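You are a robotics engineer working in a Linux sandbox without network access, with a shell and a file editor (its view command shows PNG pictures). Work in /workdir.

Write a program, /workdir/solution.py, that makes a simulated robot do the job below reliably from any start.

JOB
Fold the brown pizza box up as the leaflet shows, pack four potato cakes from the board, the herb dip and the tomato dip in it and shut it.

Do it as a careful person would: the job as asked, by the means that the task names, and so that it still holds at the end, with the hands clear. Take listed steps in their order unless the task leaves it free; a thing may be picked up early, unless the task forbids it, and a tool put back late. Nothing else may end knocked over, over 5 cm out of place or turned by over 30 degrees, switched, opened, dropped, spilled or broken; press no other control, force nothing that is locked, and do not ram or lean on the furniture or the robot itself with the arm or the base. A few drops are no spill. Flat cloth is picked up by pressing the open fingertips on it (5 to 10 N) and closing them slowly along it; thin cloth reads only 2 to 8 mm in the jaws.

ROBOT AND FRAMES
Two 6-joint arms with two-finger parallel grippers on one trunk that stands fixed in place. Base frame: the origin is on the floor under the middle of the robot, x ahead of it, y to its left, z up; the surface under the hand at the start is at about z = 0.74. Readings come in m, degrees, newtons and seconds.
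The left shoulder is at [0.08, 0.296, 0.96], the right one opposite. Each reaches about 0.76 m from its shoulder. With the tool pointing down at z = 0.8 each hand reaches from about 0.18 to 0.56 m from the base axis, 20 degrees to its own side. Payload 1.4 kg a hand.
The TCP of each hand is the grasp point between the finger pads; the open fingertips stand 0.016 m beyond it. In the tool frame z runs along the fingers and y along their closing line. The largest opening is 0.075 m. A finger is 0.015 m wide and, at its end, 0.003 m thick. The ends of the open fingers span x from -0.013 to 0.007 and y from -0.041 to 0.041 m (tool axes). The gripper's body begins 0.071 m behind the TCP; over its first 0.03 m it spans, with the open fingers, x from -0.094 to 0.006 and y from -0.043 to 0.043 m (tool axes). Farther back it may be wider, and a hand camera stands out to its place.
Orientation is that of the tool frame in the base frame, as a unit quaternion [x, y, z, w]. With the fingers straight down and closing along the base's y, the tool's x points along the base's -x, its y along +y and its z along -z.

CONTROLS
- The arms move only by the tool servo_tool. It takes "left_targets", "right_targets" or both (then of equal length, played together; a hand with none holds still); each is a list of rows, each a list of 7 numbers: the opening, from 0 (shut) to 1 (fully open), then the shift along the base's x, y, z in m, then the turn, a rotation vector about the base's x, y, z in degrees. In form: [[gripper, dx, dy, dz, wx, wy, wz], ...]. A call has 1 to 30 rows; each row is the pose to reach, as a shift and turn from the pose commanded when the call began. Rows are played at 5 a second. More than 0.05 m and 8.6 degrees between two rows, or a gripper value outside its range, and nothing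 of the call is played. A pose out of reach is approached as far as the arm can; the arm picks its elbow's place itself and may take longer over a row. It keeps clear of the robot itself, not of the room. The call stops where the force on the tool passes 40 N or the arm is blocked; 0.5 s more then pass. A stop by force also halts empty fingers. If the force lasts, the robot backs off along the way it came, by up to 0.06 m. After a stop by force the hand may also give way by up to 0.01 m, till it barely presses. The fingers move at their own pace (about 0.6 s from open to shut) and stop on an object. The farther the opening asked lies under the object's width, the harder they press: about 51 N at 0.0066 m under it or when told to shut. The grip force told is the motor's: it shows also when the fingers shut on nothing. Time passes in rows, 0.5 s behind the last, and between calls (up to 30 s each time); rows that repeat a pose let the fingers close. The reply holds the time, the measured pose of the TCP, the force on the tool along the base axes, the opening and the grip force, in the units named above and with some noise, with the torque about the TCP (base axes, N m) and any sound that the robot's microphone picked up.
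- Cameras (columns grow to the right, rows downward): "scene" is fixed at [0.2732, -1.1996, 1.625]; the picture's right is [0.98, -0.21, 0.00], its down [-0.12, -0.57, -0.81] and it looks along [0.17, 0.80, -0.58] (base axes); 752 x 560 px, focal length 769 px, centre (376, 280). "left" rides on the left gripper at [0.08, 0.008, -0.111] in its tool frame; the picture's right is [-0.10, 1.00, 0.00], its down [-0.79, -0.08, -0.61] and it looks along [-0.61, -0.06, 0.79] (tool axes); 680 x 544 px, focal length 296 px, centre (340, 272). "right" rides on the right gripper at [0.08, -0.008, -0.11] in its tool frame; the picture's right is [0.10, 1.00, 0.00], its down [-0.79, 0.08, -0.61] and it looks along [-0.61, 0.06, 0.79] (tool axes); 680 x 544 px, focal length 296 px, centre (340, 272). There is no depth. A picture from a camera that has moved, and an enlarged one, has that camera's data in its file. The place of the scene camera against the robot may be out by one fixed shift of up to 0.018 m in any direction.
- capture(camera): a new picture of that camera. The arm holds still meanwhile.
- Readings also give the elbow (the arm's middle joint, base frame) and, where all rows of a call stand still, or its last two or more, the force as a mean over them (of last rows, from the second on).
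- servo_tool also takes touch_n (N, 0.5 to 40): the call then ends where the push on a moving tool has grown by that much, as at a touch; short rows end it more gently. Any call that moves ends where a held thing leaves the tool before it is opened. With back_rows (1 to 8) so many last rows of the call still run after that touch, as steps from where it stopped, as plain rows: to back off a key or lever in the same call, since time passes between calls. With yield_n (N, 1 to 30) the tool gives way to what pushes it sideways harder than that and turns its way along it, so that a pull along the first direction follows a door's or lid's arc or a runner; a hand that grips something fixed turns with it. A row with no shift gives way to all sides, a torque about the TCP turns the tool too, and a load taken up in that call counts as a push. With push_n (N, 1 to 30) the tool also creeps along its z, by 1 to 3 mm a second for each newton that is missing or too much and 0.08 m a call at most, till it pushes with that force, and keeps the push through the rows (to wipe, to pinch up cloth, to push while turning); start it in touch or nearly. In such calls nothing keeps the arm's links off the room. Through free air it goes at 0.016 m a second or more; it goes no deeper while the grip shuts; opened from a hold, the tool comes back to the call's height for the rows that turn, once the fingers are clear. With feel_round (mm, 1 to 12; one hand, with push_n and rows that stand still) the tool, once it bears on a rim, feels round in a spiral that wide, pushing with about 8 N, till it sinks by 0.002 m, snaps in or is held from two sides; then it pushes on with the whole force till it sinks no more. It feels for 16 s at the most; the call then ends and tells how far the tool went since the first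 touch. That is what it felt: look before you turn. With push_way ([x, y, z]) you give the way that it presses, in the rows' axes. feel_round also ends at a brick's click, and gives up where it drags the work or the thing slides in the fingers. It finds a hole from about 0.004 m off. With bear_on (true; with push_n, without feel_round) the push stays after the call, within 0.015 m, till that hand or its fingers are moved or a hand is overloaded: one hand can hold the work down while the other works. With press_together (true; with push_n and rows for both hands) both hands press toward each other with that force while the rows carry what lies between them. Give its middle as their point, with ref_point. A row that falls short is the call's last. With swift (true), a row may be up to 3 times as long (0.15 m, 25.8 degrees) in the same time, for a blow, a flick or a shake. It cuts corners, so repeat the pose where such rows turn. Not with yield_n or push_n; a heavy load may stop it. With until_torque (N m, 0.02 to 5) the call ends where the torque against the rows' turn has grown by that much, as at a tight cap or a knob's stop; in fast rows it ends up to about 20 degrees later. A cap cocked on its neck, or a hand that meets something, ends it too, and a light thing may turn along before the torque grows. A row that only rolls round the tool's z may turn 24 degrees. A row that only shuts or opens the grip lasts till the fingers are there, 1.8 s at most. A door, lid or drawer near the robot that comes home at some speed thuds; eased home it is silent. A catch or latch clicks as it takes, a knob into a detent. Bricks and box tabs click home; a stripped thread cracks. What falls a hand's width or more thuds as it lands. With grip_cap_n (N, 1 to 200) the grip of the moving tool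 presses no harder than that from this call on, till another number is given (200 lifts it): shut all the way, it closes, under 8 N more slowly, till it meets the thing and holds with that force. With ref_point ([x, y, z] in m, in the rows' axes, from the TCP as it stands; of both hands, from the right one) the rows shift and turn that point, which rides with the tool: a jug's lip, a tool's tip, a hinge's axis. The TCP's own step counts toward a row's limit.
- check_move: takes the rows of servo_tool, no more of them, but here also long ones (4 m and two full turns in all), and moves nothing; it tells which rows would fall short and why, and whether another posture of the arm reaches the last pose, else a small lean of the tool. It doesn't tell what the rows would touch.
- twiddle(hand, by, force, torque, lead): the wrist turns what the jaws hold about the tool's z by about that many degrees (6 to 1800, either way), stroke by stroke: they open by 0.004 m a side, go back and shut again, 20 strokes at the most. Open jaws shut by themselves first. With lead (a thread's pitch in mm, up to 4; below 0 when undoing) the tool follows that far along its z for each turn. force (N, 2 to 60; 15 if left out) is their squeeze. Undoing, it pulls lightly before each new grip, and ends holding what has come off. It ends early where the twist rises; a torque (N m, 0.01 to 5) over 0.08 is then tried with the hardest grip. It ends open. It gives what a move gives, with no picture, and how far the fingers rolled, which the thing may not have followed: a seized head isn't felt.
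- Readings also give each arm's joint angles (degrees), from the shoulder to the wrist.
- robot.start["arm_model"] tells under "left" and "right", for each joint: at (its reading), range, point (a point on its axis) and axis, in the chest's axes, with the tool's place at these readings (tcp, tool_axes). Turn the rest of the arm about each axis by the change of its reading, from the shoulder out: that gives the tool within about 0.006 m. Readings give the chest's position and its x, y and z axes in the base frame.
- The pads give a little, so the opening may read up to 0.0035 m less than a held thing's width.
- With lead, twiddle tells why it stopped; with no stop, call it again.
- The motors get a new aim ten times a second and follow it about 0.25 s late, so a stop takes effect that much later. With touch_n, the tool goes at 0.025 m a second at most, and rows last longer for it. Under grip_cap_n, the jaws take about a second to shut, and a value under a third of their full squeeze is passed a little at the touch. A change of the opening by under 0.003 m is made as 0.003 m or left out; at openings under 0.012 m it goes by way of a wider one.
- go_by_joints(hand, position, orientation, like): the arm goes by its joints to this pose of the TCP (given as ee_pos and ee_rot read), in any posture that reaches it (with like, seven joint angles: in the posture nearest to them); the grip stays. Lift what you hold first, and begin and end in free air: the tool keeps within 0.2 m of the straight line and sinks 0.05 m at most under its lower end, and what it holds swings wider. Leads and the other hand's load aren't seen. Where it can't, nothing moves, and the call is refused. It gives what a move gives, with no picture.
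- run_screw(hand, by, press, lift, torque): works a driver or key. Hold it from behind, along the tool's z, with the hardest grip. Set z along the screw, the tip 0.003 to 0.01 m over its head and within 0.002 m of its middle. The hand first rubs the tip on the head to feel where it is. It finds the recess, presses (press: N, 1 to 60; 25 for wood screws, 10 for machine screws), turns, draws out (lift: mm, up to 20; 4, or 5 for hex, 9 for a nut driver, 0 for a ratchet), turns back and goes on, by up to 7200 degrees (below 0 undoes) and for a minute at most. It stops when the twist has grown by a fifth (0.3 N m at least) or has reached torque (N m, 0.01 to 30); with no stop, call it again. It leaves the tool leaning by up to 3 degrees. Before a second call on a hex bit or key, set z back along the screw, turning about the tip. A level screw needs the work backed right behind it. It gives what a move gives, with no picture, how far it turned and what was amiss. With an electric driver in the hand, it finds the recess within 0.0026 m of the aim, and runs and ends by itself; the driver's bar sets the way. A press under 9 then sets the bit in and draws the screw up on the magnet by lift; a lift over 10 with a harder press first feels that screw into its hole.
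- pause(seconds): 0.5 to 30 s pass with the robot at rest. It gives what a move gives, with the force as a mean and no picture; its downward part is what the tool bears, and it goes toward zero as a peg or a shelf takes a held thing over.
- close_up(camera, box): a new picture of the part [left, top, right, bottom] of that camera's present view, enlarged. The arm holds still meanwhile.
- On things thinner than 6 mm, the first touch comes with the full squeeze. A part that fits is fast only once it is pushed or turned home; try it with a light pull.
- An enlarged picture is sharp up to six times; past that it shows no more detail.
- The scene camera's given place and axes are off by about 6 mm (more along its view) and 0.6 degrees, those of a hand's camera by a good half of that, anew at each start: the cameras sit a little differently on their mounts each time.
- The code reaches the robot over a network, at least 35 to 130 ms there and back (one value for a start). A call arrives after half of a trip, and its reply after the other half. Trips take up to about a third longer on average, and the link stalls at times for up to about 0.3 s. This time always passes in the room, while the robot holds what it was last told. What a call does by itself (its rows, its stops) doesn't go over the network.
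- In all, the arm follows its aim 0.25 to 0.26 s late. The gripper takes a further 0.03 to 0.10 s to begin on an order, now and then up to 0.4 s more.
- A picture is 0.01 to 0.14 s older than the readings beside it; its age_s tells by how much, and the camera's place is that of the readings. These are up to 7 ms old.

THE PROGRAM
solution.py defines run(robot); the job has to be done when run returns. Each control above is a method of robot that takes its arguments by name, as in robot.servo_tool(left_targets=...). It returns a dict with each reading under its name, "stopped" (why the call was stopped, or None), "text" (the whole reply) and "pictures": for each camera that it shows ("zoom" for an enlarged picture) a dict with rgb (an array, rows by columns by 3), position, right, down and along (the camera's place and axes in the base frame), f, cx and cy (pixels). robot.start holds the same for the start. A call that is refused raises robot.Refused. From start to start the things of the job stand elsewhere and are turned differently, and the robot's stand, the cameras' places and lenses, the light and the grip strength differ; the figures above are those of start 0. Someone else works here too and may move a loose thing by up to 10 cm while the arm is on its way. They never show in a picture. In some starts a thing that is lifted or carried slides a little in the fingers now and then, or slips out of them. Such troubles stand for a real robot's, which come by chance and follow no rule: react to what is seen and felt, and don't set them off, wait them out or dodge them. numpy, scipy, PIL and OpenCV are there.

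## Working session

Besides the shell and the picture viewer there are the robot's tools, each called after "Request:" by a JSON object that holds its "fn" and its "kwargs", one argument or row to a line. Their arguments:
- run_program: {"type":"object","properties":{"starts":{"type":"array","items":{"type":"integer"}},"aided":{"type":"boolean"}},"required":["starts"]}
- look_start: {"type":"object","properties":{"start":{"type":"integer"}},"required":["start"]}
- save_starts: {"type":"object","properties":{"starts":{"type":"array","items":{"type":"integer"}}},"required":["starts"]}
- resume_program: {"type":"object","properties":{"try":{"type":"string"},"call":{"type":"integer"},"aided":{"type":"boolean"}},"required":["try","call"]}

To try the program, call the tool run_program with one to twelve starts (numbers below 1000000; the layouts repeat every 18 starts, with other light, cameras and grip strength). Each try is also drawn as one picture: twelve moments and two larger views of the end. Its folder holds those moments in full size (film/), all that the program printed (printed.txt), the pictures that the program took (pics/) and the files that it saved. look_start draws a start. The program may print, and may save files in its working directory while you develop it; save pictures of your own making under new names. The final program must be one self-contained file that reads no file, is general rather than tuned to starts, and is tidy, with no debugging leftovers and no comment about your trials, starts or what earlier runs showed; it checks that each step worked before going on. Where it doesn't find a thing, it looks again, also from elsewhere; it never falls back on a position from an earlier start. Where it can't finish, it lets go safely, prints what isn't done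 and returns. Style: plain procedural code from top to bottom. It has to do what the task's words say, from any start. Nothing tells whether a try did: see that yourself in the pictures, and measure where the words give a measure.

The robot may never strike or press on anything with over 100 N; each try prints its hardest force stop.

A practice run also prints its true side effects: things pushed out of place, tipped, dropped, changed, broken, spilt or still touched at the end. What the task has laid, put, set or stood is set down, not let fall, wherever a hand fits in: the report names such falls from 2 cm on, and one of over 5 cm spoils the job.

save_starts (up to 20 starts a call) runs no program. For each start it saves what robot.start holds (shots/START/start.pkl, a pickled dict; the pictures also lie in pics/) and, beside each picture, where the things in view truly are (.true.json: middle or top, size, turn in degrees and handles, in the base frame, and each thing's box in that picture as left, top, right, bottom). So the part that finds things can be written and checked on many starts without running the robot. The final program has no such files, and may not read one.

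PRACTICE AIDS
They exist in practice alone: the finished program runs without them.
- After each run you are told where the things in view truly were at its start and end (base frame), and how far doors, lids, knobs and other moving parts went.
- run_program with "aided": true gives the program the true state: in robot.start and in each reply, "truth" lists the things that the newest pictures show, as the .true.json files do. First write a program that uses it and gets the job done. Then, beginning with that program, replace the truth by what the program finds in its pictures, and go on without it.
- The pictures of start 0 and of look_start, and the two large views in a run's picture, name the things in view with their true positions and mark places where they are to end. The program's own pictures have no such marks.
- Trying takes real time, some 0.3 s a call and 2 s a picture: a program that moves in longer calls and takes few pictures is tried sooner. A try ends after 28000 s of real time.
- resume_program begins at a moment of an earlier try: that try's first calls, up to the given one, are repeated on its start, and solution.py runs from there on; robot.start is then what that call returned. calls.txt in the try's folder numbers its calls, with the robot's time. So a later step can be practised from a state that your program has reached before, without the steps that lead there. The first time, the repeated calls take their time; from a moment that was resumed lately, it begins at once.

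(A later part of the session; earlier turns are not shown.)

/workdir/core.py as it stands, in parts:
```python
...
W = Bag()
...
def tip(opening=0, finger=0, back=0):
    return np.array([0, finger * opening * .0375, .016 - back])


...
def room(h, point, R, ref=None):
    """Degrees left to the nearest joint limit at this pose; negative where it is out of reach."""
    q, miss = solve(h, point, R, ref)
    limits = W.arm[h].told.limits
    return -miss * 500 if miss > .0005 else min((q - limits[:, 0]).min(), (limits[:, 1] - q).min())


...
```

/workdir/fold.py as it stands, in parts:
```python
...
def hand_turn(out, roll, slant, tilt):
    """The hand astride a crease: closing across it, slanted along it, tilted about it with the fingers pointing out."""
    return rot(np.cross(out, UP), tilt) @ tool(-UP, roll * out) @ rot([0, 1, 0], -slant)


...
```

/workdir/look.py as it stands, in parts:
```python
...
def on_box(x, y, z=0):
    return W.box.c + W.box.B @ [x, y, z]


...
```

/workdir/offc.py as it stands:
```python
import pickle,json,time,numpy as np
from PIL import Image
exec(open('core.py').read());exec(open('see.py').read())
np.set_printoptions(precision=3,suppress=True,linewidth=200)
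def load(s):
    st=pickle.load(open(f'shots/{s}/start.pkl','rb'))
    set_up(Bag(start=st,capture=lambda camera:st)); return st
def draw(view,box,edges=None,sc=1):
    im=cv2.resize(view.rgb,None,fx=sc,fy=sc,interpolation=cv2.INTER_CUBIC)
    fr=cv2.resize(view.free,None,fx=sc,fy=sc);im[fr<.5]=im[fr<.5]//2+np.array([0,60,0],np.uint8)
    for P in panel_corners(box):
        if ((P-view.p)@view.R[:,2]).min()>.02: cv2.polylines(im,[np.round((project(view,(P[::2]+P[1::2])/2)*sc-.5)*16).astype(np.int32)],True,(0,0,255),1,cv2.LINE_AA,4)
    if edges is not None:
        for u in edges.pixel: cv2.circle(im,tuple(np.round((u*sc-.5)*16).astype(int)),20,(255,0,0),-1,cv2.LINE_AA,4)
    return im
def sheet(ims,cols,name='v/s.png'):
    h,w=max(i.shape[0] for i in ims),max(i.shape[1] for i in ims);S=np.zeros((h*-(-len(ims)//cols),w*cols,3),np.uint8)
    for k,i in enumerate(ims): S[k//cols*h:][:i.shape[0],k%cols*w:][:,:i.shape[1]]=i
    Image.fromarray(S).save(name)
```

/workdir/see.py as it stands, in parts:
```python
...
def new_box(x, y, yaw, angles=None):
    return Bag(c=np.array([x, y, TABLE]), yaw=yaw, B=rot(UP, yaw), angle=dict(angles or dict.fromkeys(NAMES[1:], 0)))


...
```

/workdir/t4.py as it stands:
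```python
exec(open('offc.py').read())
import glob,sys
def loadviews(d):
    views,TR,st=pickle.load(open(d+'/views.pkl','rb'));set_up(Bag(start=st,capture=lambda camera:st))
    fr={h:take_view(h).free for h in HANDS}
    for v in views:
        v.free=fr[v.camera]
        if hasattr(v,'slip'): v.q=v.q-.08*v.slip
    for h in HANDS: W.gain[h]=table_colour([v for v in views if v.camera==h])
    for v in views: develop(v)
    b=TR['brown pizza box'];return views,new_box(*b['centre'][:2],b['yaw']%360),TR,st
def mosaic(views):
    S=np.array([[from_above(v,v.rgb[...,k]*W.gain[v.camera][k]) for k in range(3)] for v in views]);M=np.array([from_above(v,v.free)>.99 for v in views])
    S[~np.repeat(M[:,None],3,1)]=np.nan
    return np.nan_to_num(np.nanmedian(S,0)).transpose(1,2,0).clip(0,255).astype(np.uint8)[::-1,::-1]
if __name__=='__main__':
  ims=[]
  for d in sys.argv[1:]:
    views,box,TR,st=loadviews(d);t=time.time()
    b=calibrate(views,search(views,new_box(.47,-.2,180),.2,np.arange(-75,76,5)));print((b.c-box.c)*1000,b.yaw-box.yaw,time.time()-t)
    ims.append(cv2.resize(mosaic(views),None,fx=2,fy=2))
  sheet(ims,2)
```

```bash
cd /workdir && cat see.py
```

```text
# ---------------------------------------------------------------- the box as a set of hinged panels

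def both_halves(half):
    return half + [(-x, y) for x, y in half[::-1]]


def mirrored(outline, sx=-1, sy=1):
    return [(sx * x, sy * y) for x, y in outline[::sx * sy]]


HALF = .0015
SIDE = [(.0965, -.0985), (.1476, -.0985), (.1476, .0995), (.0965, .0995)]
EAR = [(.100, -.1585), (.136, -.1585), (.146, -.139), (.146, -.098), (.100, -.098)]
WING = [(.092, .161), (.1003, .1627), (.108, .168), (.120, .182), (.135, .208), (.135, .324), (.092, .341)]
# Name: (panel it hangs on, a point of its crease, the way it points when flat, outline). The box's +x is its near side, +y its lid.
PANELS = {
    'base': (None, (0, 0), (0, 0), both_halves([(.0965, -.1015), (.0965, .1015)])),
    'near side': ('base', (.0965, 0), (1, 0), SIDE),
    'far side': ('base', (-.0965, 0), (-1, 0), mirrored(SIDE)),
    'near front ear': ('near side', (0, -.0982), (0, -1), EAR),
    'far front ear': ('far side', (0, -.0982), (0, -1), mirrored(EAR)),
    'near back ear': ('near side', (0, .0982), (0, 1), mirrored(EAR, 1, -1)),
    'far back ear': ('far side', (0, .0982), (0, 1), mirrored(EAR, -1, -1)),
    'front wall': ('base', (0, -.1015), (0, -1), both_halves([(.098, -.1525), (.098, -.1015)])),
    'wall top': ('front wall', (0, -.1525), (0, -1), both_halves([(.0945, -.1594), (.0945, -.1525)])),
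    'inner wall': ('wall top', (0, -.1594), (0, -1), both_halves([(.0915, -.2096), (.0945, -.1594)])),
    'back wall': ('base', (0, .1015), (0, 1), both_halves([(.0965, .1015), (.0965, .155)])),
    'lid': ('back wall', (0, .155), (0, 1), both_halves([(.092, .155), (.092, .347)])),
    'near wing': ('lid', (.092, 0), (1, 0), WING),
    'far wing': ('lid', (-.092, 0), (-1, 0), mirrored(WING)),
    'flap': ('lid', (0, .347), (0, 1), both_halves([(.087, .347), (.075, .390)])),
}
NAMES = list(PANELS)
CORNERS = [np.array([(x, y, z) for x, y in PANELS[n][3] for z in (-HALF, HALF)]) for n in NAMES]


def outline_samples():
    """Points along all panels' edges: panel number, place and outward direction."""
    rows = []
    for i, name in enumerate(NAMES):
        outline = np.array(PANELS[name][3])
        for a, b in zip(outline, np.roll(outline, -1, 0)):
            length = np.linalg.norm(b - a)
            t, count = (b - a) / length, int((length - .004) / .005) + 1
            for s in (np.arange(count) - (count - 1) / 2) * .005 + length / 2:
                x, y = a + t * s
                on_tab = y < -.209 and .032 < abs(x) < .074
                if length > .008 and not on_tab:
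                    rows.append([i, x, y, 0, t[1], -t[0], 0])
    rows = np.array(rows)
    return rows[:, 0].astype(int), rows[:, 1:4], rows[:, 4:7]


SAMPLE_PANEL, SAMPLE_AT, SAMPLE_OUT = outline_samples()


def new_box(x, y, yaw, angles=None):
    return Bag(c=np.array([x, y, TABLE]), yaw=yaw, B=rot(UP, yaw), angle=dict(angles or dict.fromkeys(NAMES[1:], 0)))


def panel_frames(box):
    frames = {'base': (box.B, box.c + UP * HALF)}
    for name in NAMES[1:]:
        parent, pivot, out, _ = PANELS[name]
        Q, pivot, (R, t) = rot([out[1], -out[0], 0], box.angle[name]), np.r_[pivot, 0], frames[parent]
        frames[name] = R @ Q, t + R @ (pivot - Q @ pivot)
    return np.array([R for R, t in frames.values()]), np.array([t for R, t in frames.values()])


def panel_corners(box):
    return [corners @ R.T + t for corners, R, t in zip(CORNERS, *panel_frames(box))]


# ---------------------------------------------------------------- pictures

GRID = .004
MAP_X, MAP_Y = np.arange(.08, .8, GRID), np.arange(-.85, .5, GRID)
GRIPPER = [np.array([(x, s * y, z) for x, y, z in points for s in (-1, 1)]) for points in (
    [(.012, .008, .022), (.012, .028, -.06), (-.05, .028, -.06)],
    [(.008, .046, -.068), (-.05, .046, -.068), (.008, .04, -.14)])]


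def camera_pose(view, model, mount):
    a = W.arm[view.camera]
    p, R = forward(model, view.q)[:2]
    return p + R @ (a.camera_p + mount[:3]), R @ Rot.from_rotvec(mount[3:]).as_matrix() @ a.camera_R


def project(view, points):
    d = (points - view.p) @ view.R
    return view.centre + view.f * d[..., :2] / np.maximum(d[..., 2:], .02)


def on_plane(view, pixel, z):
    ray = view.R @ np.r_[(pixel - view.centre) / view.f, 1]
    return view.p + ray * (z - view.p[2]) / ray[2]


def fill(shape, polygons):
    mask = np.zeros(shape, np.uint8)
    for points in polygons:
        cv2.fillConvexPoly(mask, cv2.convexHull(np.round((points - .5) * 16).astype(np.int32)), 1, shift=4)
    return mask


def sample(image, pixels):
    return map_coordinates(image, [pixels[..., 1] - .5, pixels[..., 0] - .5], order=1)


def picture_pose(picture):
    return np.array(picture['position']), Rot.from_matrix(np.column_stack([picture['right'], picture['down'], picture['along']])).as_matrix()


def take_view(camera):
    """A new picture, with its camera's pose as well as that is known. The fingers of a hand that looks are shut."""
    picture = W.robot.capture(camera=camera)['pictures'][camera]
    view = Bag(camera=camera, rgb=picture['rgb'], f=picture['f'], centre=np.array([picture['cx'], picture['cy']]))
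    view.p, view.R = picture_pose(picture)
    view.free = np.ones(view.rgb.shape[:2], np.float32)
    if camera in HANDS:
        a = W.arm[camera]
        R = view.R @ a.camera_R.T
        p = view.p - R @ a.camera_p
        view.q = inverse(a.told, p, R, read_joints(camera), slack=10)[0] - .08 * a.slip
        view.free -= fill(view.free.shape, [project(view, points @ R.T + p) for points in GRIPPER])
        view.p, view.R = camera_pose(view, a.true, a.mount)
    return view


def from_above(view, image, z=TABLE, xs=MAP_X, ys=MAP_Y):
    points = np.stack(np.meshgrid(xs, ys, [z], indexing='ij'), -1)[:, :, 0]
    return sample(image, project(view, points)) * ((points - view.p) @ view.R[:, 2] > .05)


def table_colour(views):
    """Gains that make the table grey: it is the coolest large patch of the work area."""
    colours = np.vstack([np.stack([from_above(v, v.rgb[..., k] * v.free)[MAP_X > .36] for k in range(3)], -1).reshape(-1, 3) for v in views])
    colours = colours[(colours.min(1) > 70) & (colours.max(1) < 250)]
    warmth = (colours[:, 0] - colours[:, 2]) / colours.sum(1)
    grey = np.median(colours[abs(warmth - np.percentile(warmth, 15)) < .01], 0)
    return (grey.mean() / grey).astype(np.float32)


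def develop(view):
    """Add the view's warmth, and its evidence for card: 1 card, -1 something else, 0 unknown."""
    rgb = cv2.GaussianBlur(view.rgb.astype(np.float32), (0, 0), .8) * W.gain[view.camera]
    view.light = rgb.mean(-1)
    view.warmth = (rgb[..., 0] - rgb[..., 2]) / (3 * view.light + 20)
    view.green = (rgb[..., 1] - (rgb[..., 0] + rgb[..., 2]) / 2) / (3 * view.light + 20)
    view.card = np.clip((view.warmth - .1) / .025, -1, 1) * np.clip((view.light - 15) / 30, 0, 1) * view.free
    view.card[view.warmth > .3] = 0
    return view


# ---------------------------------------------------------------- fitting the box to pictures

def search(views, box, distance, turns):
    """The pose near the given one at which the box's shadow, cast from the cameras, covers the most card."""
    best, half, reach = (-np.inf, box), 125, int(distance / GRID)
    centre = (box.c[:2] - [MAP_X[0], MAP_Y[0]]) / GRID
    maps = [cv2.warpAffine(from_above(v, v.card), np.array([[1, 0, half + reach - centre[1]], [0, 1, half + reach - centre[0]]]),
                           (2 * (half + reach) + 1,) * 2) for v in views]
    for turn in turns:
        corners, score = panel_corners(new_box(*box.c[:2], box.yaw + turn, box.angle)), 0
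        for view, evidence in zip(views, maps):
            cast = [view.p + (P - view.p) * (view.p[2] - TABLE) / np.maximum(view.p[2] - P[:, 2:], .03) for P in corners]
            shadow = fill((2 * half + 1,) * 2, [(P - box.c)[:, 1::-1] / GRID + half + .5 for P in cast])
            score = score + cv2.matchTemplate(evidence, shadow.astype(np.float32), cv2.TM_CCORR)
        shifts = (np.moveaxis(np.indices(score.shape), 0, -1) - reach) * GRID
        score = score - 1000 * np.linalg.norm(shifts, axis=-1) - abs(turn)
        k = np.unravel_index(score.argmax(), score.shape)
        if score[k] > best[0]:
            best = score[k], new_box(*(box.c[:2] + shifts[k]), box.yaw + turn, box.angle)
    return best[1]


def silhouette(view, box):
    return fill(view.free.shape, [project(view, P) for P in panel_corners(box)])


def find_edges(view, box, reach):
    """Pair points of the model's silhouette with the nearest edge of the card in the picture."""
    R, t = (v[SAMPLE_PANEL] for v in panel_frames(box))
    P, out, face = (R @ SAMPLE_AT[..., None])[..., 0] + t, (R @ SAMPLE_OUT[..., None])[..., 0], R[:, :, 2]
    middle = project(view, P)
    along = project(view, P + 1e-4 * np.cross(face, out)) - middle
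    normal = along[:, ::-1] * [1, -1] / (np.linalg.norm(along, axis=1, keepdims=True) + 1e-12)
    normal *= np.sign(((project(view, P + 1e-4 * out) - middle) * normal).sum(1))[:, None]
    side = np.sign(((project(view, P + 1e-4 * face) - middle) * normal).sum(1)) * HALF
    pixel, depth = project(view, P + face * side[:, None]), (P - view.p) @ view.R[:, 2]
    mask, usable = silhouette(view, box), depth > .05
    for gap in (2 + .002 * view.f / np.maximum(depth, .05), 3 + .005 * view.f / np.maximum(depth, .05)):
        beyond = pixel + normal * gap[:, None]
        usable &= (sample(mask, beyond) == 0) & (sample(view.free, beyond) == 1)
    i = np.flatnonzero(usable & (sample(view.free, pixel - 4 * normal) == 1))
    steps = np.arange(-reach - 4, reach + 4.1, .5)
    line = pixel[i, None] + normal[i, None] * steps[:, None]
    warmth, free = sample(view.warmth, line), sample(view.free, line)
    inside, outside, slope = warmth[:, :-16], warmth[:, 16:], warmth[:, 6:-10] - warmth[:, 10:-6]
    fits = (inside > .1) & (outside < .11) & (inside - outside > .04) & (free[:, 16:] == 1)
    score = np.where(fits, slope, 0) / (1 + (steps[8:-8] / reach) ** 2)
    k, r = score[:, 1:-1].argmax(1) + 1, np.arange(len(i))
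    a, b, c = slope[r, k - 1], slope[r, k], slope[r, k + 1]
    found = steps[8:-8][k] + .25 * np.clip((a - c) / np.minimum(a - 2 * b + c, -1e-6), -2, 2)
    good = score[r, k] > .015
    j = i[good]
    return Bag(panel=SAMPLE_PANEL[j], at=SAMPLE_AT[j] + np.outer(side[j], UP), normal=normal[j], pixel=pixel[j] + normal[j] * found[good, None], tried=SAMPLE_PANEL[i])


def fit(views, box, camera_spread, box_spread, reaches):
    """Adjust the box's pose and crease angles and the cameras, each within its spread, till the silhouettes lie on the card's edges."""
    def varied(x):
        moved = [Bag(**{**vars(v), 'p': v.p + y[:3], 'R': Rot.from_rotvec(y[3:]).as_matrix() @ v.R}) for v, y in zip(views, x[17:].reshape(-1, 6))]
        return moved, new_box(*(box.c[:2] + x[:2]), box.yaw + x[2], {n: box.angle[n] + d for n, d in zip(NAMES[1:], x[3:])})

    def misses(x):
        moved, trial = varied(x)
        R, t = panel_frames(trial)
        return np.concatenate([((project(v, (R[e.panel] @ e.at[..., None])[..., 0] + t[e.panel]) - e.pixel) * e.normal).sum(1) for v, e in zip(moved, edges)])

    spread = np.r_[box_spread, np.tile(np.repeat(camera_spread, 3), len(views))]
    basis = np.diag(spread)[:, spread > 0]
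    u = np.zeros(basis.shape[1])
    for reach in reaches:
        moved, trial = varied(basis @ u)
        edges = [find_edges(v, trial, reach) for v in moved]
        e = misses(basis @ u)
        J = np.column_stack([(misses(basis @ u + 1e-4 * b) - e) / 1e-4 for b in basis.T])
        step = np.zeros(len(u))
        for width_px in np.geomspace(reach, reach / 4, 6):
            weight = 1 / (1 + ((e + J @ step) / width_px) ** 2) ** 2 / 2
            information = J.T @ (J * weight[:, None]) + np.eye(len(u))
            step = -np.linalg.solve(information, J.T @ (weight * e) + u)
        u += step
    moved, trial = varied(basis @ u)
    return Bag(views=moved, box=trial, covariance=basis @ np.linalg.inv(information) @ basis.T, edges=edges,
               tried=np.concatenate([e.tried for e in edges]), hits=np.concatenate([e.panel for e in edges])[abs(misses(basis @ u)) < 1.5])


def scan_angle(views, box, name, angles):
    """The angle of one crease at which the box's silhouettes cover the most card."""
    def cover(angle):
        trial = new_box(*box.c[:2], box.yaw, {**box.angle, name: angle})
        return sum(v.card[silhouette(v, trial) > 0].sum() for v in views) - 2 * abs(angle - box.angle[name])

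    return max(angles, key=cover)


def fit_box(views, box, worked, distance, turn):
    """The box near the given state, of which the worked creases' angles are only guessed."""
    camera = [.0012, .004]
    box = search(views, box, distance, np.arange(-turn, turn + 1, 3))
    box = fit(views, box, camera, np.r_[.01, .01, 3, [12 * (n in worked) for n in NAMES[1:]]], (14, 7)).box
    for name in worked:
        box.angle[name] = scan_angle(views, box, name, np.arange(-4, 125, 4))
    return fit(views, box, camera, np.r_[.01, .01, 3, [15 if n in worked else 2 for n in NAMES[1:]]], (10, 6, 4, 2.5))


# ---------------------------------------------------------------- the table's edge and the food

FINE_X, FINE_Y = np.arange(.15, .8, .002), np.arange(-.45, .5, .002)


def table_edge(views):
    grey = sum(from_above(v, (abs(v.warmth) < .03) * (v.light > 60) * v.free) for v in views)
    other = sum(from_above(v, (v.warmth > .04) * (v.card < 0) * v.free) for v in views)
    share = ((grey - other) / (grey + other + 1))[:, (MAP_Y > -.7) & (MAP_Y < .3)].mean(1)
    return MAP_X[np.argmax(np.cumsum(-share)[MAP_X < .45])] + GRID / 2


def find_food(view, floor):
    """The cakes and dips in the view, taken to stand at this height; a dip is a coloured ring round a white label."""
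    r = np.hypot(*np.mgrid[-17:18, -17:18]) * .002
    band = lambda inner, outer: ((r >= inner) & (r < outer)) / ((r >= inner) & (r < outer)).sum()
    disc, ring, found = band(0, .026) - .5 * band(.028, .033), band(.018, .023) - band(0, .014), []
    for kind, colour, height, shape in (('cake', (view.warmth > .24) & (view.green > -.07), .014, disc), ('tomato dip', view.green < -.07, .026, ring),
                                        ('herb dip', (view.green > .05) & (view.warmth > -.03), .026, ring)):
        score = cv2.filter2D(from_above(view, colour * view.free, floor + height, FINE_X, FINE_Y), -1, shape)
        while score.max() > .55:
            i, j = np.unravel_index(score.argmax(), score.shape)
            near = np.hypot(FINE_X[:, None] - FINE_X[i], FINE_Y - FINE_Y[j]) < .035
            weight = np.maximum(score - .9 * score[i, j], 0) * near
            at = np.array([weight.sum(1) @ FINE_X / weight.sum(), weight.sum(0) @ FINE_Y / weight.sum(), floor])
            steep = unit(view.p - at)[2]
            if steep > .6:
                found.append(Bag(kind=kind, at=at, worth=score[i, j] * steep))
            score[near] = 0
    return found


def merge_food(found):
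    kept = []
    for item in sorted(found, key=lambda f: -f.worth):
        if all(np.linalg.norm(item.at[:2] - k.at[:2]) > .035 for k in kept):
            kept.append(item)
    return kept


# ---------------------------------------------------------------- calibrating the arms on the flat blank

def camera_from_blank(view, box):
    """Where the camera truly stood against the flat blank, with the covariance of that."""
    seen = search([view], box, .06, np.arange(-12, 13, 3))
    Q = box.B @ seen.B.T
    view = Bag(**{**vars(view), 'p': box.c + Q @ (view.p - seen.c), 'R': Q @ view.R})
    return fit([view], box, [.03, .1], np.zeros(17), (24, 16, 8, 4, 2.5))


def calibrate(views, box):
    """Find each arm's errors and its camera's mount, and the blank's pose, from views of the flat blank."""
    def misses(u):
        x = u * spread
        Q, centre, out = rot(UP, x[-1]), box.c + np.r_[x[-3:-1], 0], []
        arms = {h: (corrected(W.arm[h].told, y[:11]), y[11:]) for h, y in zip(HANDS, x[:-3].reshape(2, -1))}
        for f in fits:
            p, R = camera_pose(f.view, *arms[f.view.camera])
            out.append(f.whiten @ np.r_[Q.T @ (p - centre) + box.c - f.view.p, rotvec(Q.T @ R @ f.view.R.T)])
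        return np.r_[np.ravel(out), u - usual / spread]

    fits = [f for f in (camera_from_blank(v, box) for v in views) if len(f.hits) > max(60, .6 * len(f.tried))]
    for f in fits:
        f.view = f.views[0]
        f.whiten = np.linalg.inv(np.linalg.cholesky(f.covariance[17:, 17:] / 2 + np.diag([.0007] * 3 + [.003] * 3) ** 2))
    spread = np.r_[np.tile([1.5] * 6 + [.009, .005, .003, .006, .008] + [.003] * 3 + [.006] * 3, 2), .05, .05, 10]
    usual = np.r_[np.tile([0, .8] + [0] * 6 + [.002, 0, -.012] + [0] * 6, 2), 0, 0, 0]
    u = usual / spread
    for limit in (12, 6, np.inf):
        if min(sum(f.view.camera == h for f in fits) for h in HANDS) < 5:
            return None
        u = least_squares(misses, u, loss='soft_l1', f_scale=1.5, max_nfev=12).x
        off = np.linalg.norm(misses(u)[:-len(u)].reshape(-1, 6), axis=1)
        fits = [f for f, e in zip(fits, off) if e < limit]
    x = u * spread
    for h, y in zip(HANDS, x[:-3].reshape(2, -1)):
        a = W.arm[h]
        a.true, a.mount = corrected(a.told, y[:11]), y[11:]
        a.p, a.R = forward(a.true, a.q)[:2]
        print('cal', h[0], y[:6].round(1), (y[6:9] * 1000).round(), np.degrees(y[9:11]).round(1), (y[11:14] * 1000).round(1), len(fits), off.mean().round(1))  #DEV
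    for view in views:
        view.p, view.R = camera_pose(view, W.arm[view.camera].true, W.arm[view.camera].mount)
    return new_box(*(box.c[:2] + x[-3:-1]), box.yaw + x[-1])
```

```bash
cd /workdir && cat old/c6/lid.py old/c6/e18.py old/c6/e20.py; ls runs | tail -5; cat pr.sh last.sh; cat e3.py
```

```text
def chain(wall, lid, along, depth=0):
    """Point (towards the lid, up) of the lid in the box's frame, for given crease angles."""
    a, t = np.radians([wall, wall + lid])
    return np.array([0, .1015 + .0535 * np.cos(a) + along * np.cos(t) - depth * np.sin(t), .0015 + .0535 * np.sin(a) + along * np.sin(t) + depth * np.cos(t)])


def pull_lid(h, c, B, goal):
    def pose(wall, lid, **k):
        R = rot(B[:, 0], (wall + lid) * .65 - 15) @ R0
        return way(c + B @ (chain(wall, lid, .075, .02) + [.092, 0, 0]), R, **k)

    R0 = tool(-UP, B[:, 0])
    start = pose(0, 0)
    reach_over(h, start.at, start.R, .04, tip(), .08)
    move(h, way(start.at + UP * .04, start.R, .5), start, way(n=1), way(g=0, n=6), grip_cap_n=30);rp('pinch', h)
    move(h, *[pose(a, min(a * .5, 8 + a * .22), push=B @ chain(a, 90, 1) * np.interp(a, (0, 17, 60), (0, 2, 3.5))) for a in np.linspace(0, goal, 10)], way(n=3));rp('pulled', h)
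    move(h, *[pose(a, a * .2, push=0 * UP) for a in np.linspace(goal, goal / 2, 4)], way(g=.5, n=3), way(pose(goal / 2, 0).at + UP * .09));rp('let', h)


def sweep(h, c, B, path, forward=25):
    """Lead the shut fingertips along (y, z, tilt, forward push, down push) in the box's frame."""
    def pose(y, z, tilt, ahead=0, down=0):
        R = rot(B[:, 1], forward * side) @ hand_turn(-B[:, 1], roll, 0, tilt)
        return way(c + B @ [0, y, z], R, 0, -ahead * B[:, 1] - down * UP, step=.012)
    side = np.sign((rot(B[:, 1], 10) @ -UP)[0])
    roll = 1 if hand_turn(-B[:, 1], 1, 0, 0)[0, 0] < 0 else -1
    return [pose(*v) for v in path]
def look(h):
    c,B=tbox();move(h,way(W.arm[h].p*[1,1,0]+UP*.86));travel(h,c+B@[0,.2,.11],tool(-UP,np.array([0,1.,0])));zoom(c+B@[0,.2,0],.4)
def shift(h,*to):
    move(h,way(W.arm[h].p*[1,1,0]+UP*.86));travel(h,tbox()[0]+UP*.13,tool(-UP,np.array([0,1.,0])))
    carry(h,*tbox(),np.array([.098,0.04,.03]),np.array([1,0,0]),*P(*to))
def flap(h,name,spot,out,L,tilt,steep,target=90):
    def geo():
        c,B=tbox();roll=best_roll(h,c+B@spot,B@out,tilt)
        return c+B@spot+(hand_turn(B@out,roll,0,0)[:,0]*.04 if 'flap' in name else 0),B@out,L,now(name)
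    look(h);roll=best_roll(h,*geo()[:2],tilt)
    for k in range(9):
        a=geo()[3];print(name,round(a))
        if a>target: break
        if a<55: lift_stroke(h,*geo(),15 if a>35 and 'flap' in name else tilt,roll)
        else:
            d=min(L+.012,.065-L*np.cos(np.radians(a)))
            fold_over(h,*geo(),d,168 if d>L-.003 else 140,roll,steep)
def steps(h,c,B,path,tag,n=1,each=True):
    ws=sweep(h,c,B,path)
    if each:
        for w in ws: move(h,w,way(n=n));rp(tag,h)
    else: move(h,*ws,way(n=n));rp(tag,h)
def run(robot):
    begin(robot);h='right'
    shift(h,.41,-.09,180)
    flap(h,'lid flap',np.array([0,.347,0]),np.array([0,1,0]),.041,48,38,48)
    shift(h,.40,-.085,180);look(h)
    c,B=tbox()
    hold_down('left',c,B,np.array([0,0,0]),10);zoom(c+B@[0,.15,0],.5)
    pull_lid(h,*tbox(),40)
    c,B=tbox()
    w=sweep(h,c,B,[(.42,.16,20),(.42,.05,35),(.38,.02,50),(.32,.025,55)])
    move(h,way(W.arm[h].p*[1,1,0]+UP*.96));travel(h,w[0].at,w[0].R,0);move(h,*w)
    steps(h,c,B,[(.27,.09,55,1),(.17,.09,55,2),(.12,.09,55,3),(.10,.09,55,3),(.2,.1,55,0)],'sw',each=False)
    move('left',way(push=0*UP,n=3),way(W.arm['left'].p+UP*.09))
    zoom(c+B@[0,.1,.05],.5)
HIDE+=['ear','wall top','inner','front wall','side']
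def steps(h,c,B,path,tag,n=1,each=True):
    ws=sweep(h,c,B,path,25)
    if each:
        for w in ws: move(h,w,way(n=n));rp(tag,h)
    else: move(h,*ws,way(n=n));rp(tag,h)
def run(robot):
    begin(robot);h='right'
    move('left',way(g=.6,n=2));rp('start','left')
    c,B=tbox();roll=best_roll('left',c,B[:,1],30)
    def L(y,z,t,w,f=0,d=0,g=None): return way(c+B@[0,y,z],hand_turn(B[:,1],roll,0,t),w/.075 if g is None else g,f*B[:,1]-d*UP,ref=tip(w/.075,roll),step=.012)
    move('left',L(-.078,.11,0,.04),way(n=2),L(-.078,.03,0,.04),way(n=1),way(g=0,n=5),grip_cap_n=35);rp('pinch','left')
    steps(h,c,B,[(.15,.1,55,1),(.1,.11,55,2),(.068,.105,50,2,1)],'down',each=False)
    move('left',L(-.083,.035,0,.03),L(-.083,.044,30,.035),L(-.083,.047,55,.04),way(n=1));rp('fork','left')
    steps(h,c,B,[(.035,.105,40,1,1),(0,.102,30,0,1)],'down',each=False)
    snap('left')
    for v in ((-.085,.045,42,.035,1),(-.087,.043,30,.035,1),(-.0885,.042,20,.035,1)):
        move('left',L(*v),way(n=1));rp('steep','left')
    snap('left')
    steps(h,c,B,[(-.02,.10,30,0,4),(-.02,.085,30,0,7),(-.02,.075,30,0,10)],'on')
    snap('left')
    move('left',L(-.103,.075,20,.035,-1,-2),L(-.14,.11,30,.035));rp('out','left')
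    steps(h,c,B,[(-.02,.056,25,0,10),(-.02,.056,25,0,0),(-.02,.08,25),(.05,.14,35)],'off')
    W.reply=robot.pause(seconds=20);rp('rest',h);snap('left')
HIDE+=['ear','wall top','inner','front wall','side','wing']
074_start0
075_start0
076_start0
077_start0
078_start0
#!/bin/bash
# pr.sh [from] [to]
grep -v '^ *File\|^    [a-z~^]' $(./last.sh)/printed.txt | cut -c1-170 | sed -n "${1:-1},${2:-200}p"
#!/bin/bash
# prints newest run dir
ls -d runs/* | sort | tail -${1:-1}
def run(robot):
    LOUD[0]=1;HIDE.extend(['wall top','inner'])
    global move
    m0=move
    def mv(h,*ws,**k):
        if len(ws)<6: return m0(h,*ws,**k)
        for w in ws[:6]:
            m0(h,w,**k);rp('w',h);a=W.arm[h];print('     q',a.q.round(1),'slip',a.slip.round(1),'read-q',(read_joints(h)-a.q).round(1),'sent',(a.sent[0]-read_pose(h)[0])*1000)
        raise Failed('end')
    move=mv
    s=stance('near side');print(s.tilt,s.steep,s.roll,W.arm['right'].told.limits.T)
    lift_stroke(s,s.tilt)
```

```bash
cd /workdir && for f in t9.py t10.py t11.py t12.py; do echo "== $f"; head -c 1500 $f; done; grep -v '^ *File' runs/077_start0/printed.txt | cut -c1-170 | head -40; grep roll runs/078_start0/printed.txt | cut -c1-170 | head -10
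```

```text
== t9.py
exec(open('t5.py').read().split("VAR={")[0])
A=pickle.load(open('L.pkl','rb'))
def run(C,sl,sd):
  errs=[];xs=[];cost=0
  for d,L,box,st in A:
    set_up(Bag(start=st))
    for h in HANDS:
      Lh=[l for l in L if l['v'].camera==h]
      def one(l,x):
            p,R=camera_pose(l['v'],x[:6]+(np.array(C)*l['G']-sl*l['s']),x[6:12]*([.001]*3+[.01745]*3))
            Q=Rot.from_rotvec(np.radians([*x[15:17],0])).as_matrix();b=W.arm[h].points[0]*[1,1,0]+UP*.74;p=b+Q@(p-b)+x[12:15]/1000
            return np.r_[p-l['p'],rotvec(Q@R@l['R'].T)]
      def res(x): return np.r_[np.ravel([l['A']@one(l,x) for l in Lh]),x/np.r_[[1.3]*6+[3.5]*3+[.35]*3,sd]]
      r=least_squares(res,np.zeros(17),loss='soft_l1',f_scale=2);cost+=r.cost;xs.append(r.x)
      J=r.jac;f=r.fun
      for k,l in enumerate(Lh):
        m=np.ones(len(f),bool);m[6*k:6*k+6]=0
        x=r.x-np.linalg.lstsq(J[m],(f/np.sqrt(1+(f/2)**2))[m],rcond=None)[0]*0 if 0 else least_squares(lambda x:res(x)[m],r.x,loss='soft_l1',f_scale=2,max_nfev=4).x
        e=one(l,x);errs.append(e[:3]+np.cross(e[3:],l['R'][:,2]*.15))
  errs=np.array(errs)*1000;xs=np.array(xs)
  print(C,sl,'cost',round(cost),'loo med',np.median(abs(errs),0),'p90',np.percentile(abs(errs),90,axis=0),'\n   mean',xs.mean(0).round(1),'\n   sd',xs.std(0).round(1),flush=True)
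for C,sl in (([0]*6,0),([.08]*3+[.45]*3,.08),([0]*3+[.45]*3,.08),([.16]*3+[.45]*3,.08)): run(C,sl,[20,20,20,2,2])
== t10.py
exec(open('t4.py').read().split("if __name__")[0])
for d in ['runs/070_start4']+sorted(glob.glob('runs/071*')):
    views,box,TR,st=loadviews(d)
    b=calibrate(views,search(views,new_box(.47,-.2,180),.2,np.arange(-75,76,5)));Q=box.B@b.B.T;G=lambda p:box.c+Q@(p-b.c)
    t=time.time();print('E',table_edge(views),time.time()-t);t=time.time()
    F=merge_food([f for v in views for f in find_food(v,TABLE+.008)]);print(time.time()-t,[(f.kind[:4],*(G(f.at)[:2]*1000).round().astype(int).tolist(),round(float(f.worth),2)) for f in F])
    print([(n[:4],t['centre'][:2]) for n,t in TR.items() if 'dip' in n or 'cake' in n])
    t=time.time();f=fit_box([views[13]],new_box(b.c[0]+.02,b.c[1]-.01,b.yaw+4),['near side'],.03,9);print(time.time()-t,(f.box.c-b.c)*1000,f.box.yaw-b.yaw,f.box.angle['near side'],len(f.hits),len(f.tried),np.sqrt(np.diag(f.covariance))[:4])
== t11.py
exec(open('offc.py').read())
import glob
LAY={}
for s in range(18):
    st=load(s);T={}
    for f in glob.glob(f'shots/{s}/pics/*.true.json'):
        j=json.load(open(f))
        for t in (j if isinstance(j,list) else j.get('things') or j.get('truth')): T[t['name']+(str(t['centre']) if 'cake' in t['name'] else '')]=t
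    b,o=T['brown pizza box'],T.get('board',dict(centre=[.505,.253,.744],yaw=4));R=rot(UP,o['yaw'])
    C=np.array([R@[a*.085,c*.135,0]+o['centre'] for a in(-1,1) for c in(-1,1)])
    food={n:t['centre'] for n,t in T.items() if 'cake' in n or 'dip' in n};F=np.array(list(food.values()) or [[0,0,0]])
    v=take_view('scene');W.gain['scene']=table_colour([v]);develop(v)
    tb=from_above(v,((abs(v.warmth)<.03)&(v.light>70)).astype(np.float32))[:,(MAP_Y>-.6)&(MAP_Y<.3)].mean(1)
    E=MAP_X[3+np.argmax((tb[6:]-tb[:-6])[:80])]
    others=[(n,t.get('centre'),t.get('size'),t.get('yaw')) for n,t in T.items() if not any(k in n for k in('box','cake','dip','board'))]
    print(s,'E%.3f'%E,'box',b['centre'][:2],round(b['yaw']%360),'board',o['centre'][:2],round(o['yaw']),'miny',C[C[:,1].argmin(),:2].round(3),'food miny %.3f maxx %.2f'%(F[:,1].min(),F[:,0].max()),len(F),others if s<2 else '')
    LAY[s]=Bag(E=E,box=(*b['centre'][:2],b['yaw']%360),board=C,food=food)
pickle.dump(LAY,open('LAY.pkl','wb'))
== t12.py
exec(open('offc.py').read());load(0)
def ear_room(c,B,side,end,goal=166,slant=0):
    hinge=c+B@[side*.0965,end*.0985,.036]
    def pose(turn,roll):
        Q=rot(UP*side*end,turn);return hinge+Q@B@[0,end*.043,0],Q@tool(-UP,roll*B[:,0])
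    return max(min(room('right',*pose(a,r)) for a in(0,60,goal)) for r in(1,-1))
for side,xs in((1,(.385,.44)),(-1,(.37,.39))):
  for x in xs:
    for y in(-.22,-.26,-.3):
        print(side,x,y,[(yaw,*[round(ear_room(np.array([x,y,.74]),rot(UP,yaw),side,e)) for e in(-1,1)]) for yaw in(165,172,180,188,195)])
1064 see738 @387,-282,181 d0,-1,-0.1 291/314 | iw=20 ls=81 rs=84 wt=5
1081   roll(12, 8) l 47,-185,34 47,-185,34 z -38,66,-65 w0 g38 F -3,4,-4 fw=10 iw=28 rs=84 wt=11
1082   roll(30, 12) l 48,-172,60 48,-172,60 z -38,69,-62 w0 g39 F 0,-4,-5 fw=22 iw=33 rs=84 wt=14
1084   roll(45, 17) l 45,-143,90 45,-143,90 z -39,72,-58 w0 g39 F 0,-2,-3 fw=41 iw=39 rs=84 wt=16
1085   roll(55, 23) l 51,-125,87 51,-125,87 z -37,68,-63 w0 g39 F 2,-7,2 fw=55 iw=39 rs=84 wt=16
1087   roll(62, 31) l 50,-106,84 50,-106,84 z -37,66,-65 w0 g40 F 3,-8,3 fw=69 iw=40 rs=84 wt=17
1102 see769 @387,-284,181 d1,-2,-0.1 226/268 fw=28 iw=24 | fw=32 iw=22 ls=80 rs=84 wt=8
MARK up 769 1102
1121 see783 @390,-179,181 d1,0,-0.6 310/327 | fw=32 iw=22 ls=80 rs=84 wt=8
1134   roll(45, 17) l 44,-142,90 44,-142,90 z -38,72,-58 w0 g39 F 0,-2,-4 fw=54 iw=26 rs=84 wt=9
1135   roll(55, 23) l 49,-127,87 49,-127,87 z -36,68,-64 w0 g40 F 0,-4,-2 fw=62 iw=28 rs=84 wt=11
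1136   roll(62, 31) l 52,-116,71 52,-116,71 z -36,63,-69 w0 g40 F 3,-7,3 fw=74 iw=28 rs=84 wt=11
1138   roll(62, 32) l 50,-102,84 49,-141,44 z -36,67,-65 w56 g0 F 0,0,5 fw=81 iw=30 rs=84 wt=11
1139   roll(67, 42) l 50,-87,74 50,-121,41 z -35,66,-67 w48 g1 F 4,-5,5 fw=91 iw=35 rs=84 wt=15
1140   roll(72, 54) l 50,-77,59 49,-111,34 z -36,56,-75 w42 g0 F 3,-8,8 fw=93 iw=49 rs=83 wt=36
1142   roll(79, 63) l 48,-71,58 47,-104,40 z -36,43,-83 w38 g0 F 4,-9,13 fw=93 iw=51 rs=83 wt=36
1144   roll(85, 72) l 47,-74,54 46,-104,47 z -39,23,-89 w31 g6 F 6,-10,21 fw=92 iw=67 rs=82 wt=27
1145   roll(89, 81) l 45,-78,50 44,-104,48 z -39,8,-92 w26 g28 F 7,-8,26 fw=92 iw=82 rs=83 wt=17
1146   roll(90, 90) l 45,-77,47 44,-103,46 z -41,2,-91 w26 g30 F 10,-11,30 fw=92 iw=82 rs=84 wt=18
1150   pinch l 43,-77,54 43,-102,53 z -41,3,-91 w26 g13 F 5,-7,14 fw=92 iw=81 rs=85 wt=22
1159   press12 r -64,-94,57 -64,-94,57 z 0,-25,-97 w0 g39 F 0,1,17 fw=91 iw=82 ls=84 rs=87 wt=25
1161   press18 r -63,-94,56 -63,-94,56 z 0,-25,-97 w0 g39 F 0,1,20 fw=91 iw=80 ls=85 rs=87 wt=28
1163   press24 r -61,-92,53 -61,-92,53 z 1,-24,-97 w0 g39 F 0,2,26 fw=91 iw=78 ls=85 rs=88 wt=30
1164   press29 r -59,-91,49 -59,-91,49 z 2,-24,-97 w0 g40 F 0,0,29 fw=91 iw=78 ls=85 rs=88 wt=31
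HITCH roll_front right hand would fall short: row 2, 3, 4 (row 2: the arm would meet the other arm; short by 0.007 m and 1.0 degrees; no clear posture reaches the last
1167 EXTRA ["left hand out of reach, approached as far as the arm can: row 1 (row 1: the arm can't take that pose from this posture; short by 0.0 m and 3.0 degrees)"]
FAILED a move fell short
1120   roll(12, 8) e0,1,1 l 54,-190,29 54,-190,29 z -38,65,-66 w0 g39 F -2,2,-4 fw=4 iw=35 rs=84 wt=8
1121   roll(30, 12) e0,-1,-2 l 54,-176,58 54,-176,58 z -38,68,-63 w0 g39 F 0,-3,-5 fw=12 iw=48 rs=84 wt=13
1123   roll(45, 17) e-1,-3,-6 l 53,-153,74 53,-153,74 z -38,68,-63 w0 g39 F 1,-3,-4 fw=21 iw=59 rs=84 wt=17
1124   roll(55, 23) e1,11,15 l 54,-114,104 54,-114,104 z -38,70,-60 w0 g39 F 2,-5,1 fw=5 iw=32 rs=84 wt=6
1125   roll(62, 31) e4,0,-3 l 58,-104,83 58,-104,83 z -37,65,-66 w0 g39 F 3,-6,2 fw=5 iw=32 rs=84 wt=6
1161   roll(12, 8) e-2,5,6 l 53,-187,35 53,-187,35 z -38,66,-65 w0 g40 F -1,4,-3 fw=9 iw=33 rs=84 wt=7
1163   roll(30, 12) e-2,0,1 l 53,-176,61 53,-176,61 z -38,68,-62 w0 g39 F 0,-1,-4 fw=17 iw=42 rs=84 wt=11
1164   roll(45, 17) e-2,-3,-2 l 53,-155,78 53,-155,78 z -39,68,-62 w0 g39 F 0,-3,-4 fw=25 iw=53 rs=84 wt=15
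1166   roll(55, 23) e2,9,12 l 57,-118,100 57,-118,100 z -38,70,-61 w0 g40 F 2,-5,1 fw=6 iw=33 rs=84 wt=6
1167   roll(62, 31) e4,1,-5 l 59,-104,81 59,-104,81 z -37,65,-66 w0 g40 F 3,-6,1 fw=6 iw=33 rs=84 wt=6
```

```bash
cd /workdir && cat offc.py && cat > t13.py <<'E'
exec(open('offc.py').read());load(0)
LAY=pickle.load(open('LAY.pkl','rb'))
for s,l in LAY.items():
    F=np.array(list(l.food.values()) or [[0,0,0]]);k=np.argsort(F[:,1])[:2]
    print(s,round(l.E,3),F[k,:2].round(3).tolist(),l.board[l.board[:,1].argmin(),:2].round(3))
out=None
for x in(.39,.41):
  for y in(-.2,-.22,-.24,-.26):
    W.box=new_box(x,y,181);out=-W.box.B[:,1]
    roll = max((1, -1), key=lambda r: hand_turn(out, r, 0, 0)[:, 0] @ W.box.B[:, 0])
    r=[]
    for sl in(22,28):
        r.append([round(room('left',on_box(.055,-.1015-o,z),hand_turn(out,roll,sl,-t),tip(w/.075,-roll))) for o,z,t,w in((.1,.025,45,0),(-.03,.06,44,.05),(-.025,.035,25,.035),(-.012,.025,0,.016),(-.012,.09,0,.07))])
    print(x,y,r)
E
python t13.py
```

```text
import pickle,json,time,numpy as np
from PIL import Image
exec(open('core.py').read());exec(open('see.py').read())
np.set_printoptions(precision=3,suppress=True,linewidth=200)
def load(s):
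    st=pickle.load(open(f'shots/{s}/start.pkl','rb'))
    set_up(Bag(start=st,capture=lambda camera:st)); return st
def draw(view,box,edges=None,sc=1):
    im=cv2.resize(view.rgb,None,fx=sc,fy=sc,interpolation=cv2.INTER_CUBIC)
    fr=cv2.resize(view.free,None,fx=sc,fy=sc);im[fr<.5]=im[fr<.5]//2+np.array([0,60,0],np.uint8)
    for P in panel_corners(box):
        if ((P-view.p)@view.R[:,2]).min()>.02: cv2.polylines(im,[np.round((project(view,(P[::2]+P[1::2])/2)*sc-.5)*16).astype(np.int32)],True,(0,0,255),1,cv2.LINE_AA,4)
    if edges is not None:
        for u in edges.pixel: cv2.circle(im,tuple(np.round((u*sc-.5)*16).astype(int)),20,(255,0,0),-1,cv2.LINE_AA,4)
    return im
def sheet(ims,cols,name='v/s.png'):
    h,w=max(i.shape[0] for i in ims),max(i.shape[1] for i in ims);S=np.zeros((h*-(-len(ims)//cols),w*cols,3),np.uint8)
    for k,i in enumerate(ims): S[k//cols*h:][:i.shape[0],k%cols*w:][:,:i.shape[1]]=i
    Image.fromarray(S).save(name)
0 0.236 [[0.521, 0.133], [0.439, 0.162]] [0.55  0.078]
1 0.336 [[0.623, 0.105], [0.537, 0.12]] [0.663 0.056]
2 0.3 [[0.445, 0.107], [0.531, 0.109]] [0.404 0.06 ]
3 0.276 [[0.482, 0.121], [0.546, 0.181]] [0.478 0.058]
4 0.328 [[0.568, 0.065], [0.482, 0.069]] [0.612 0.021]
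5 0.264 [[0.468, 0.16], [0.554, 0.168]] [0.43  0.112]
6 0.24 [[0.542, 0.061], [0.457, 0.083]] [0.43  0.112]
7 0.328 [[0.584, 0.178], [0.503, 0.211]] [0.609 0.122]
8 0.32 [[0.61, 0.143], [0.522, 0.148]] [0.654 0.097]
9 0.296 [[0.404, 0.014], [0.492, 0.016]] [0.43  0.112]
10 0.24 [[0.38, 0.019], [0.319, 0.08]] [ 0.377 -0.044]
11 0.316 [[0.617, 0.015], [0.533, 0.037]] [ 0.65  -0.036]
12 0.284 [[0.369, 0.074], [0.458, 0.092]] [0.331 0.024]
13 0.324 [[0.444, 0.113], [0.531, 0.123]] [0.43  0.112]
14 0.252 [[0.455, 0.021], [0.541, 0.028]] [ 0.416 -0.029]
15 0.236 [[0.34, 0.08], [0.419, 0.125]] [0.319 0.021]
16 0.184 [[0.43, 0.013], [0.344, 0.028]] [ 0.47  -0.035]
17 0.268 [[0.417, 0.133], [0.502, 0.157]] [0.43  0.112]Traceback (most recent call last):
  File "/workdir/t13.py", line 10, in <module>
    roll = max((1, -1), key=lambda r: hand_turn(out, r, 0, 0)[:, 0] @ W.box.B[:, 0])
  File "/workdir/t13.py", line 10, in <lambda>
    roll = max((1, -1), key=lambda r: hand_turn(out, r, 0, 0)[:, 0] @ W.box.B[:, 0])
                                      ^^^^^^^^^
NameError: name 'hand_turn' is not defined
```

```bash
cd /workdir && sed -i "s/exec(open('core.py').read());exec(open('see.py').read())/[exec(open(f+'.py').read(),globals()) for f in('core','see','look','fold','front','lid','pack')]/" offc.py && python t13.py | tail -8
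```

```text
0.39 -0.2 [[32, 52, 60, 47, 40], [28, 49, 58, 53, 46]]
0.39 -0.22 [[35, 54, 58, 43, 37], [31, 53, 57, 49, 43]]
0.39 -0.24 [[38, 53, 57, 38, 33], [34, 51, 56, 44, 39]]
0.39 -0.26 [[41, 52, 56, 31, 28], [38, 50, 55, 38, 34]]
0.41 -0.2 [[36, 56, 62, 46, 39], [32, 52, 60, 52, 46]]
0.41 -0.22 [[39, 56, 60, 41, 36], [35, 54, 59, 48, 42]]
0.41 -0.24 [[42, 55, 59, 36, 31], [38, 53, 58, 43, 38]]
0.41 -0.26 [[45, 53, 58, 28, 26], [41, 52, 57, 37, 33]]
```

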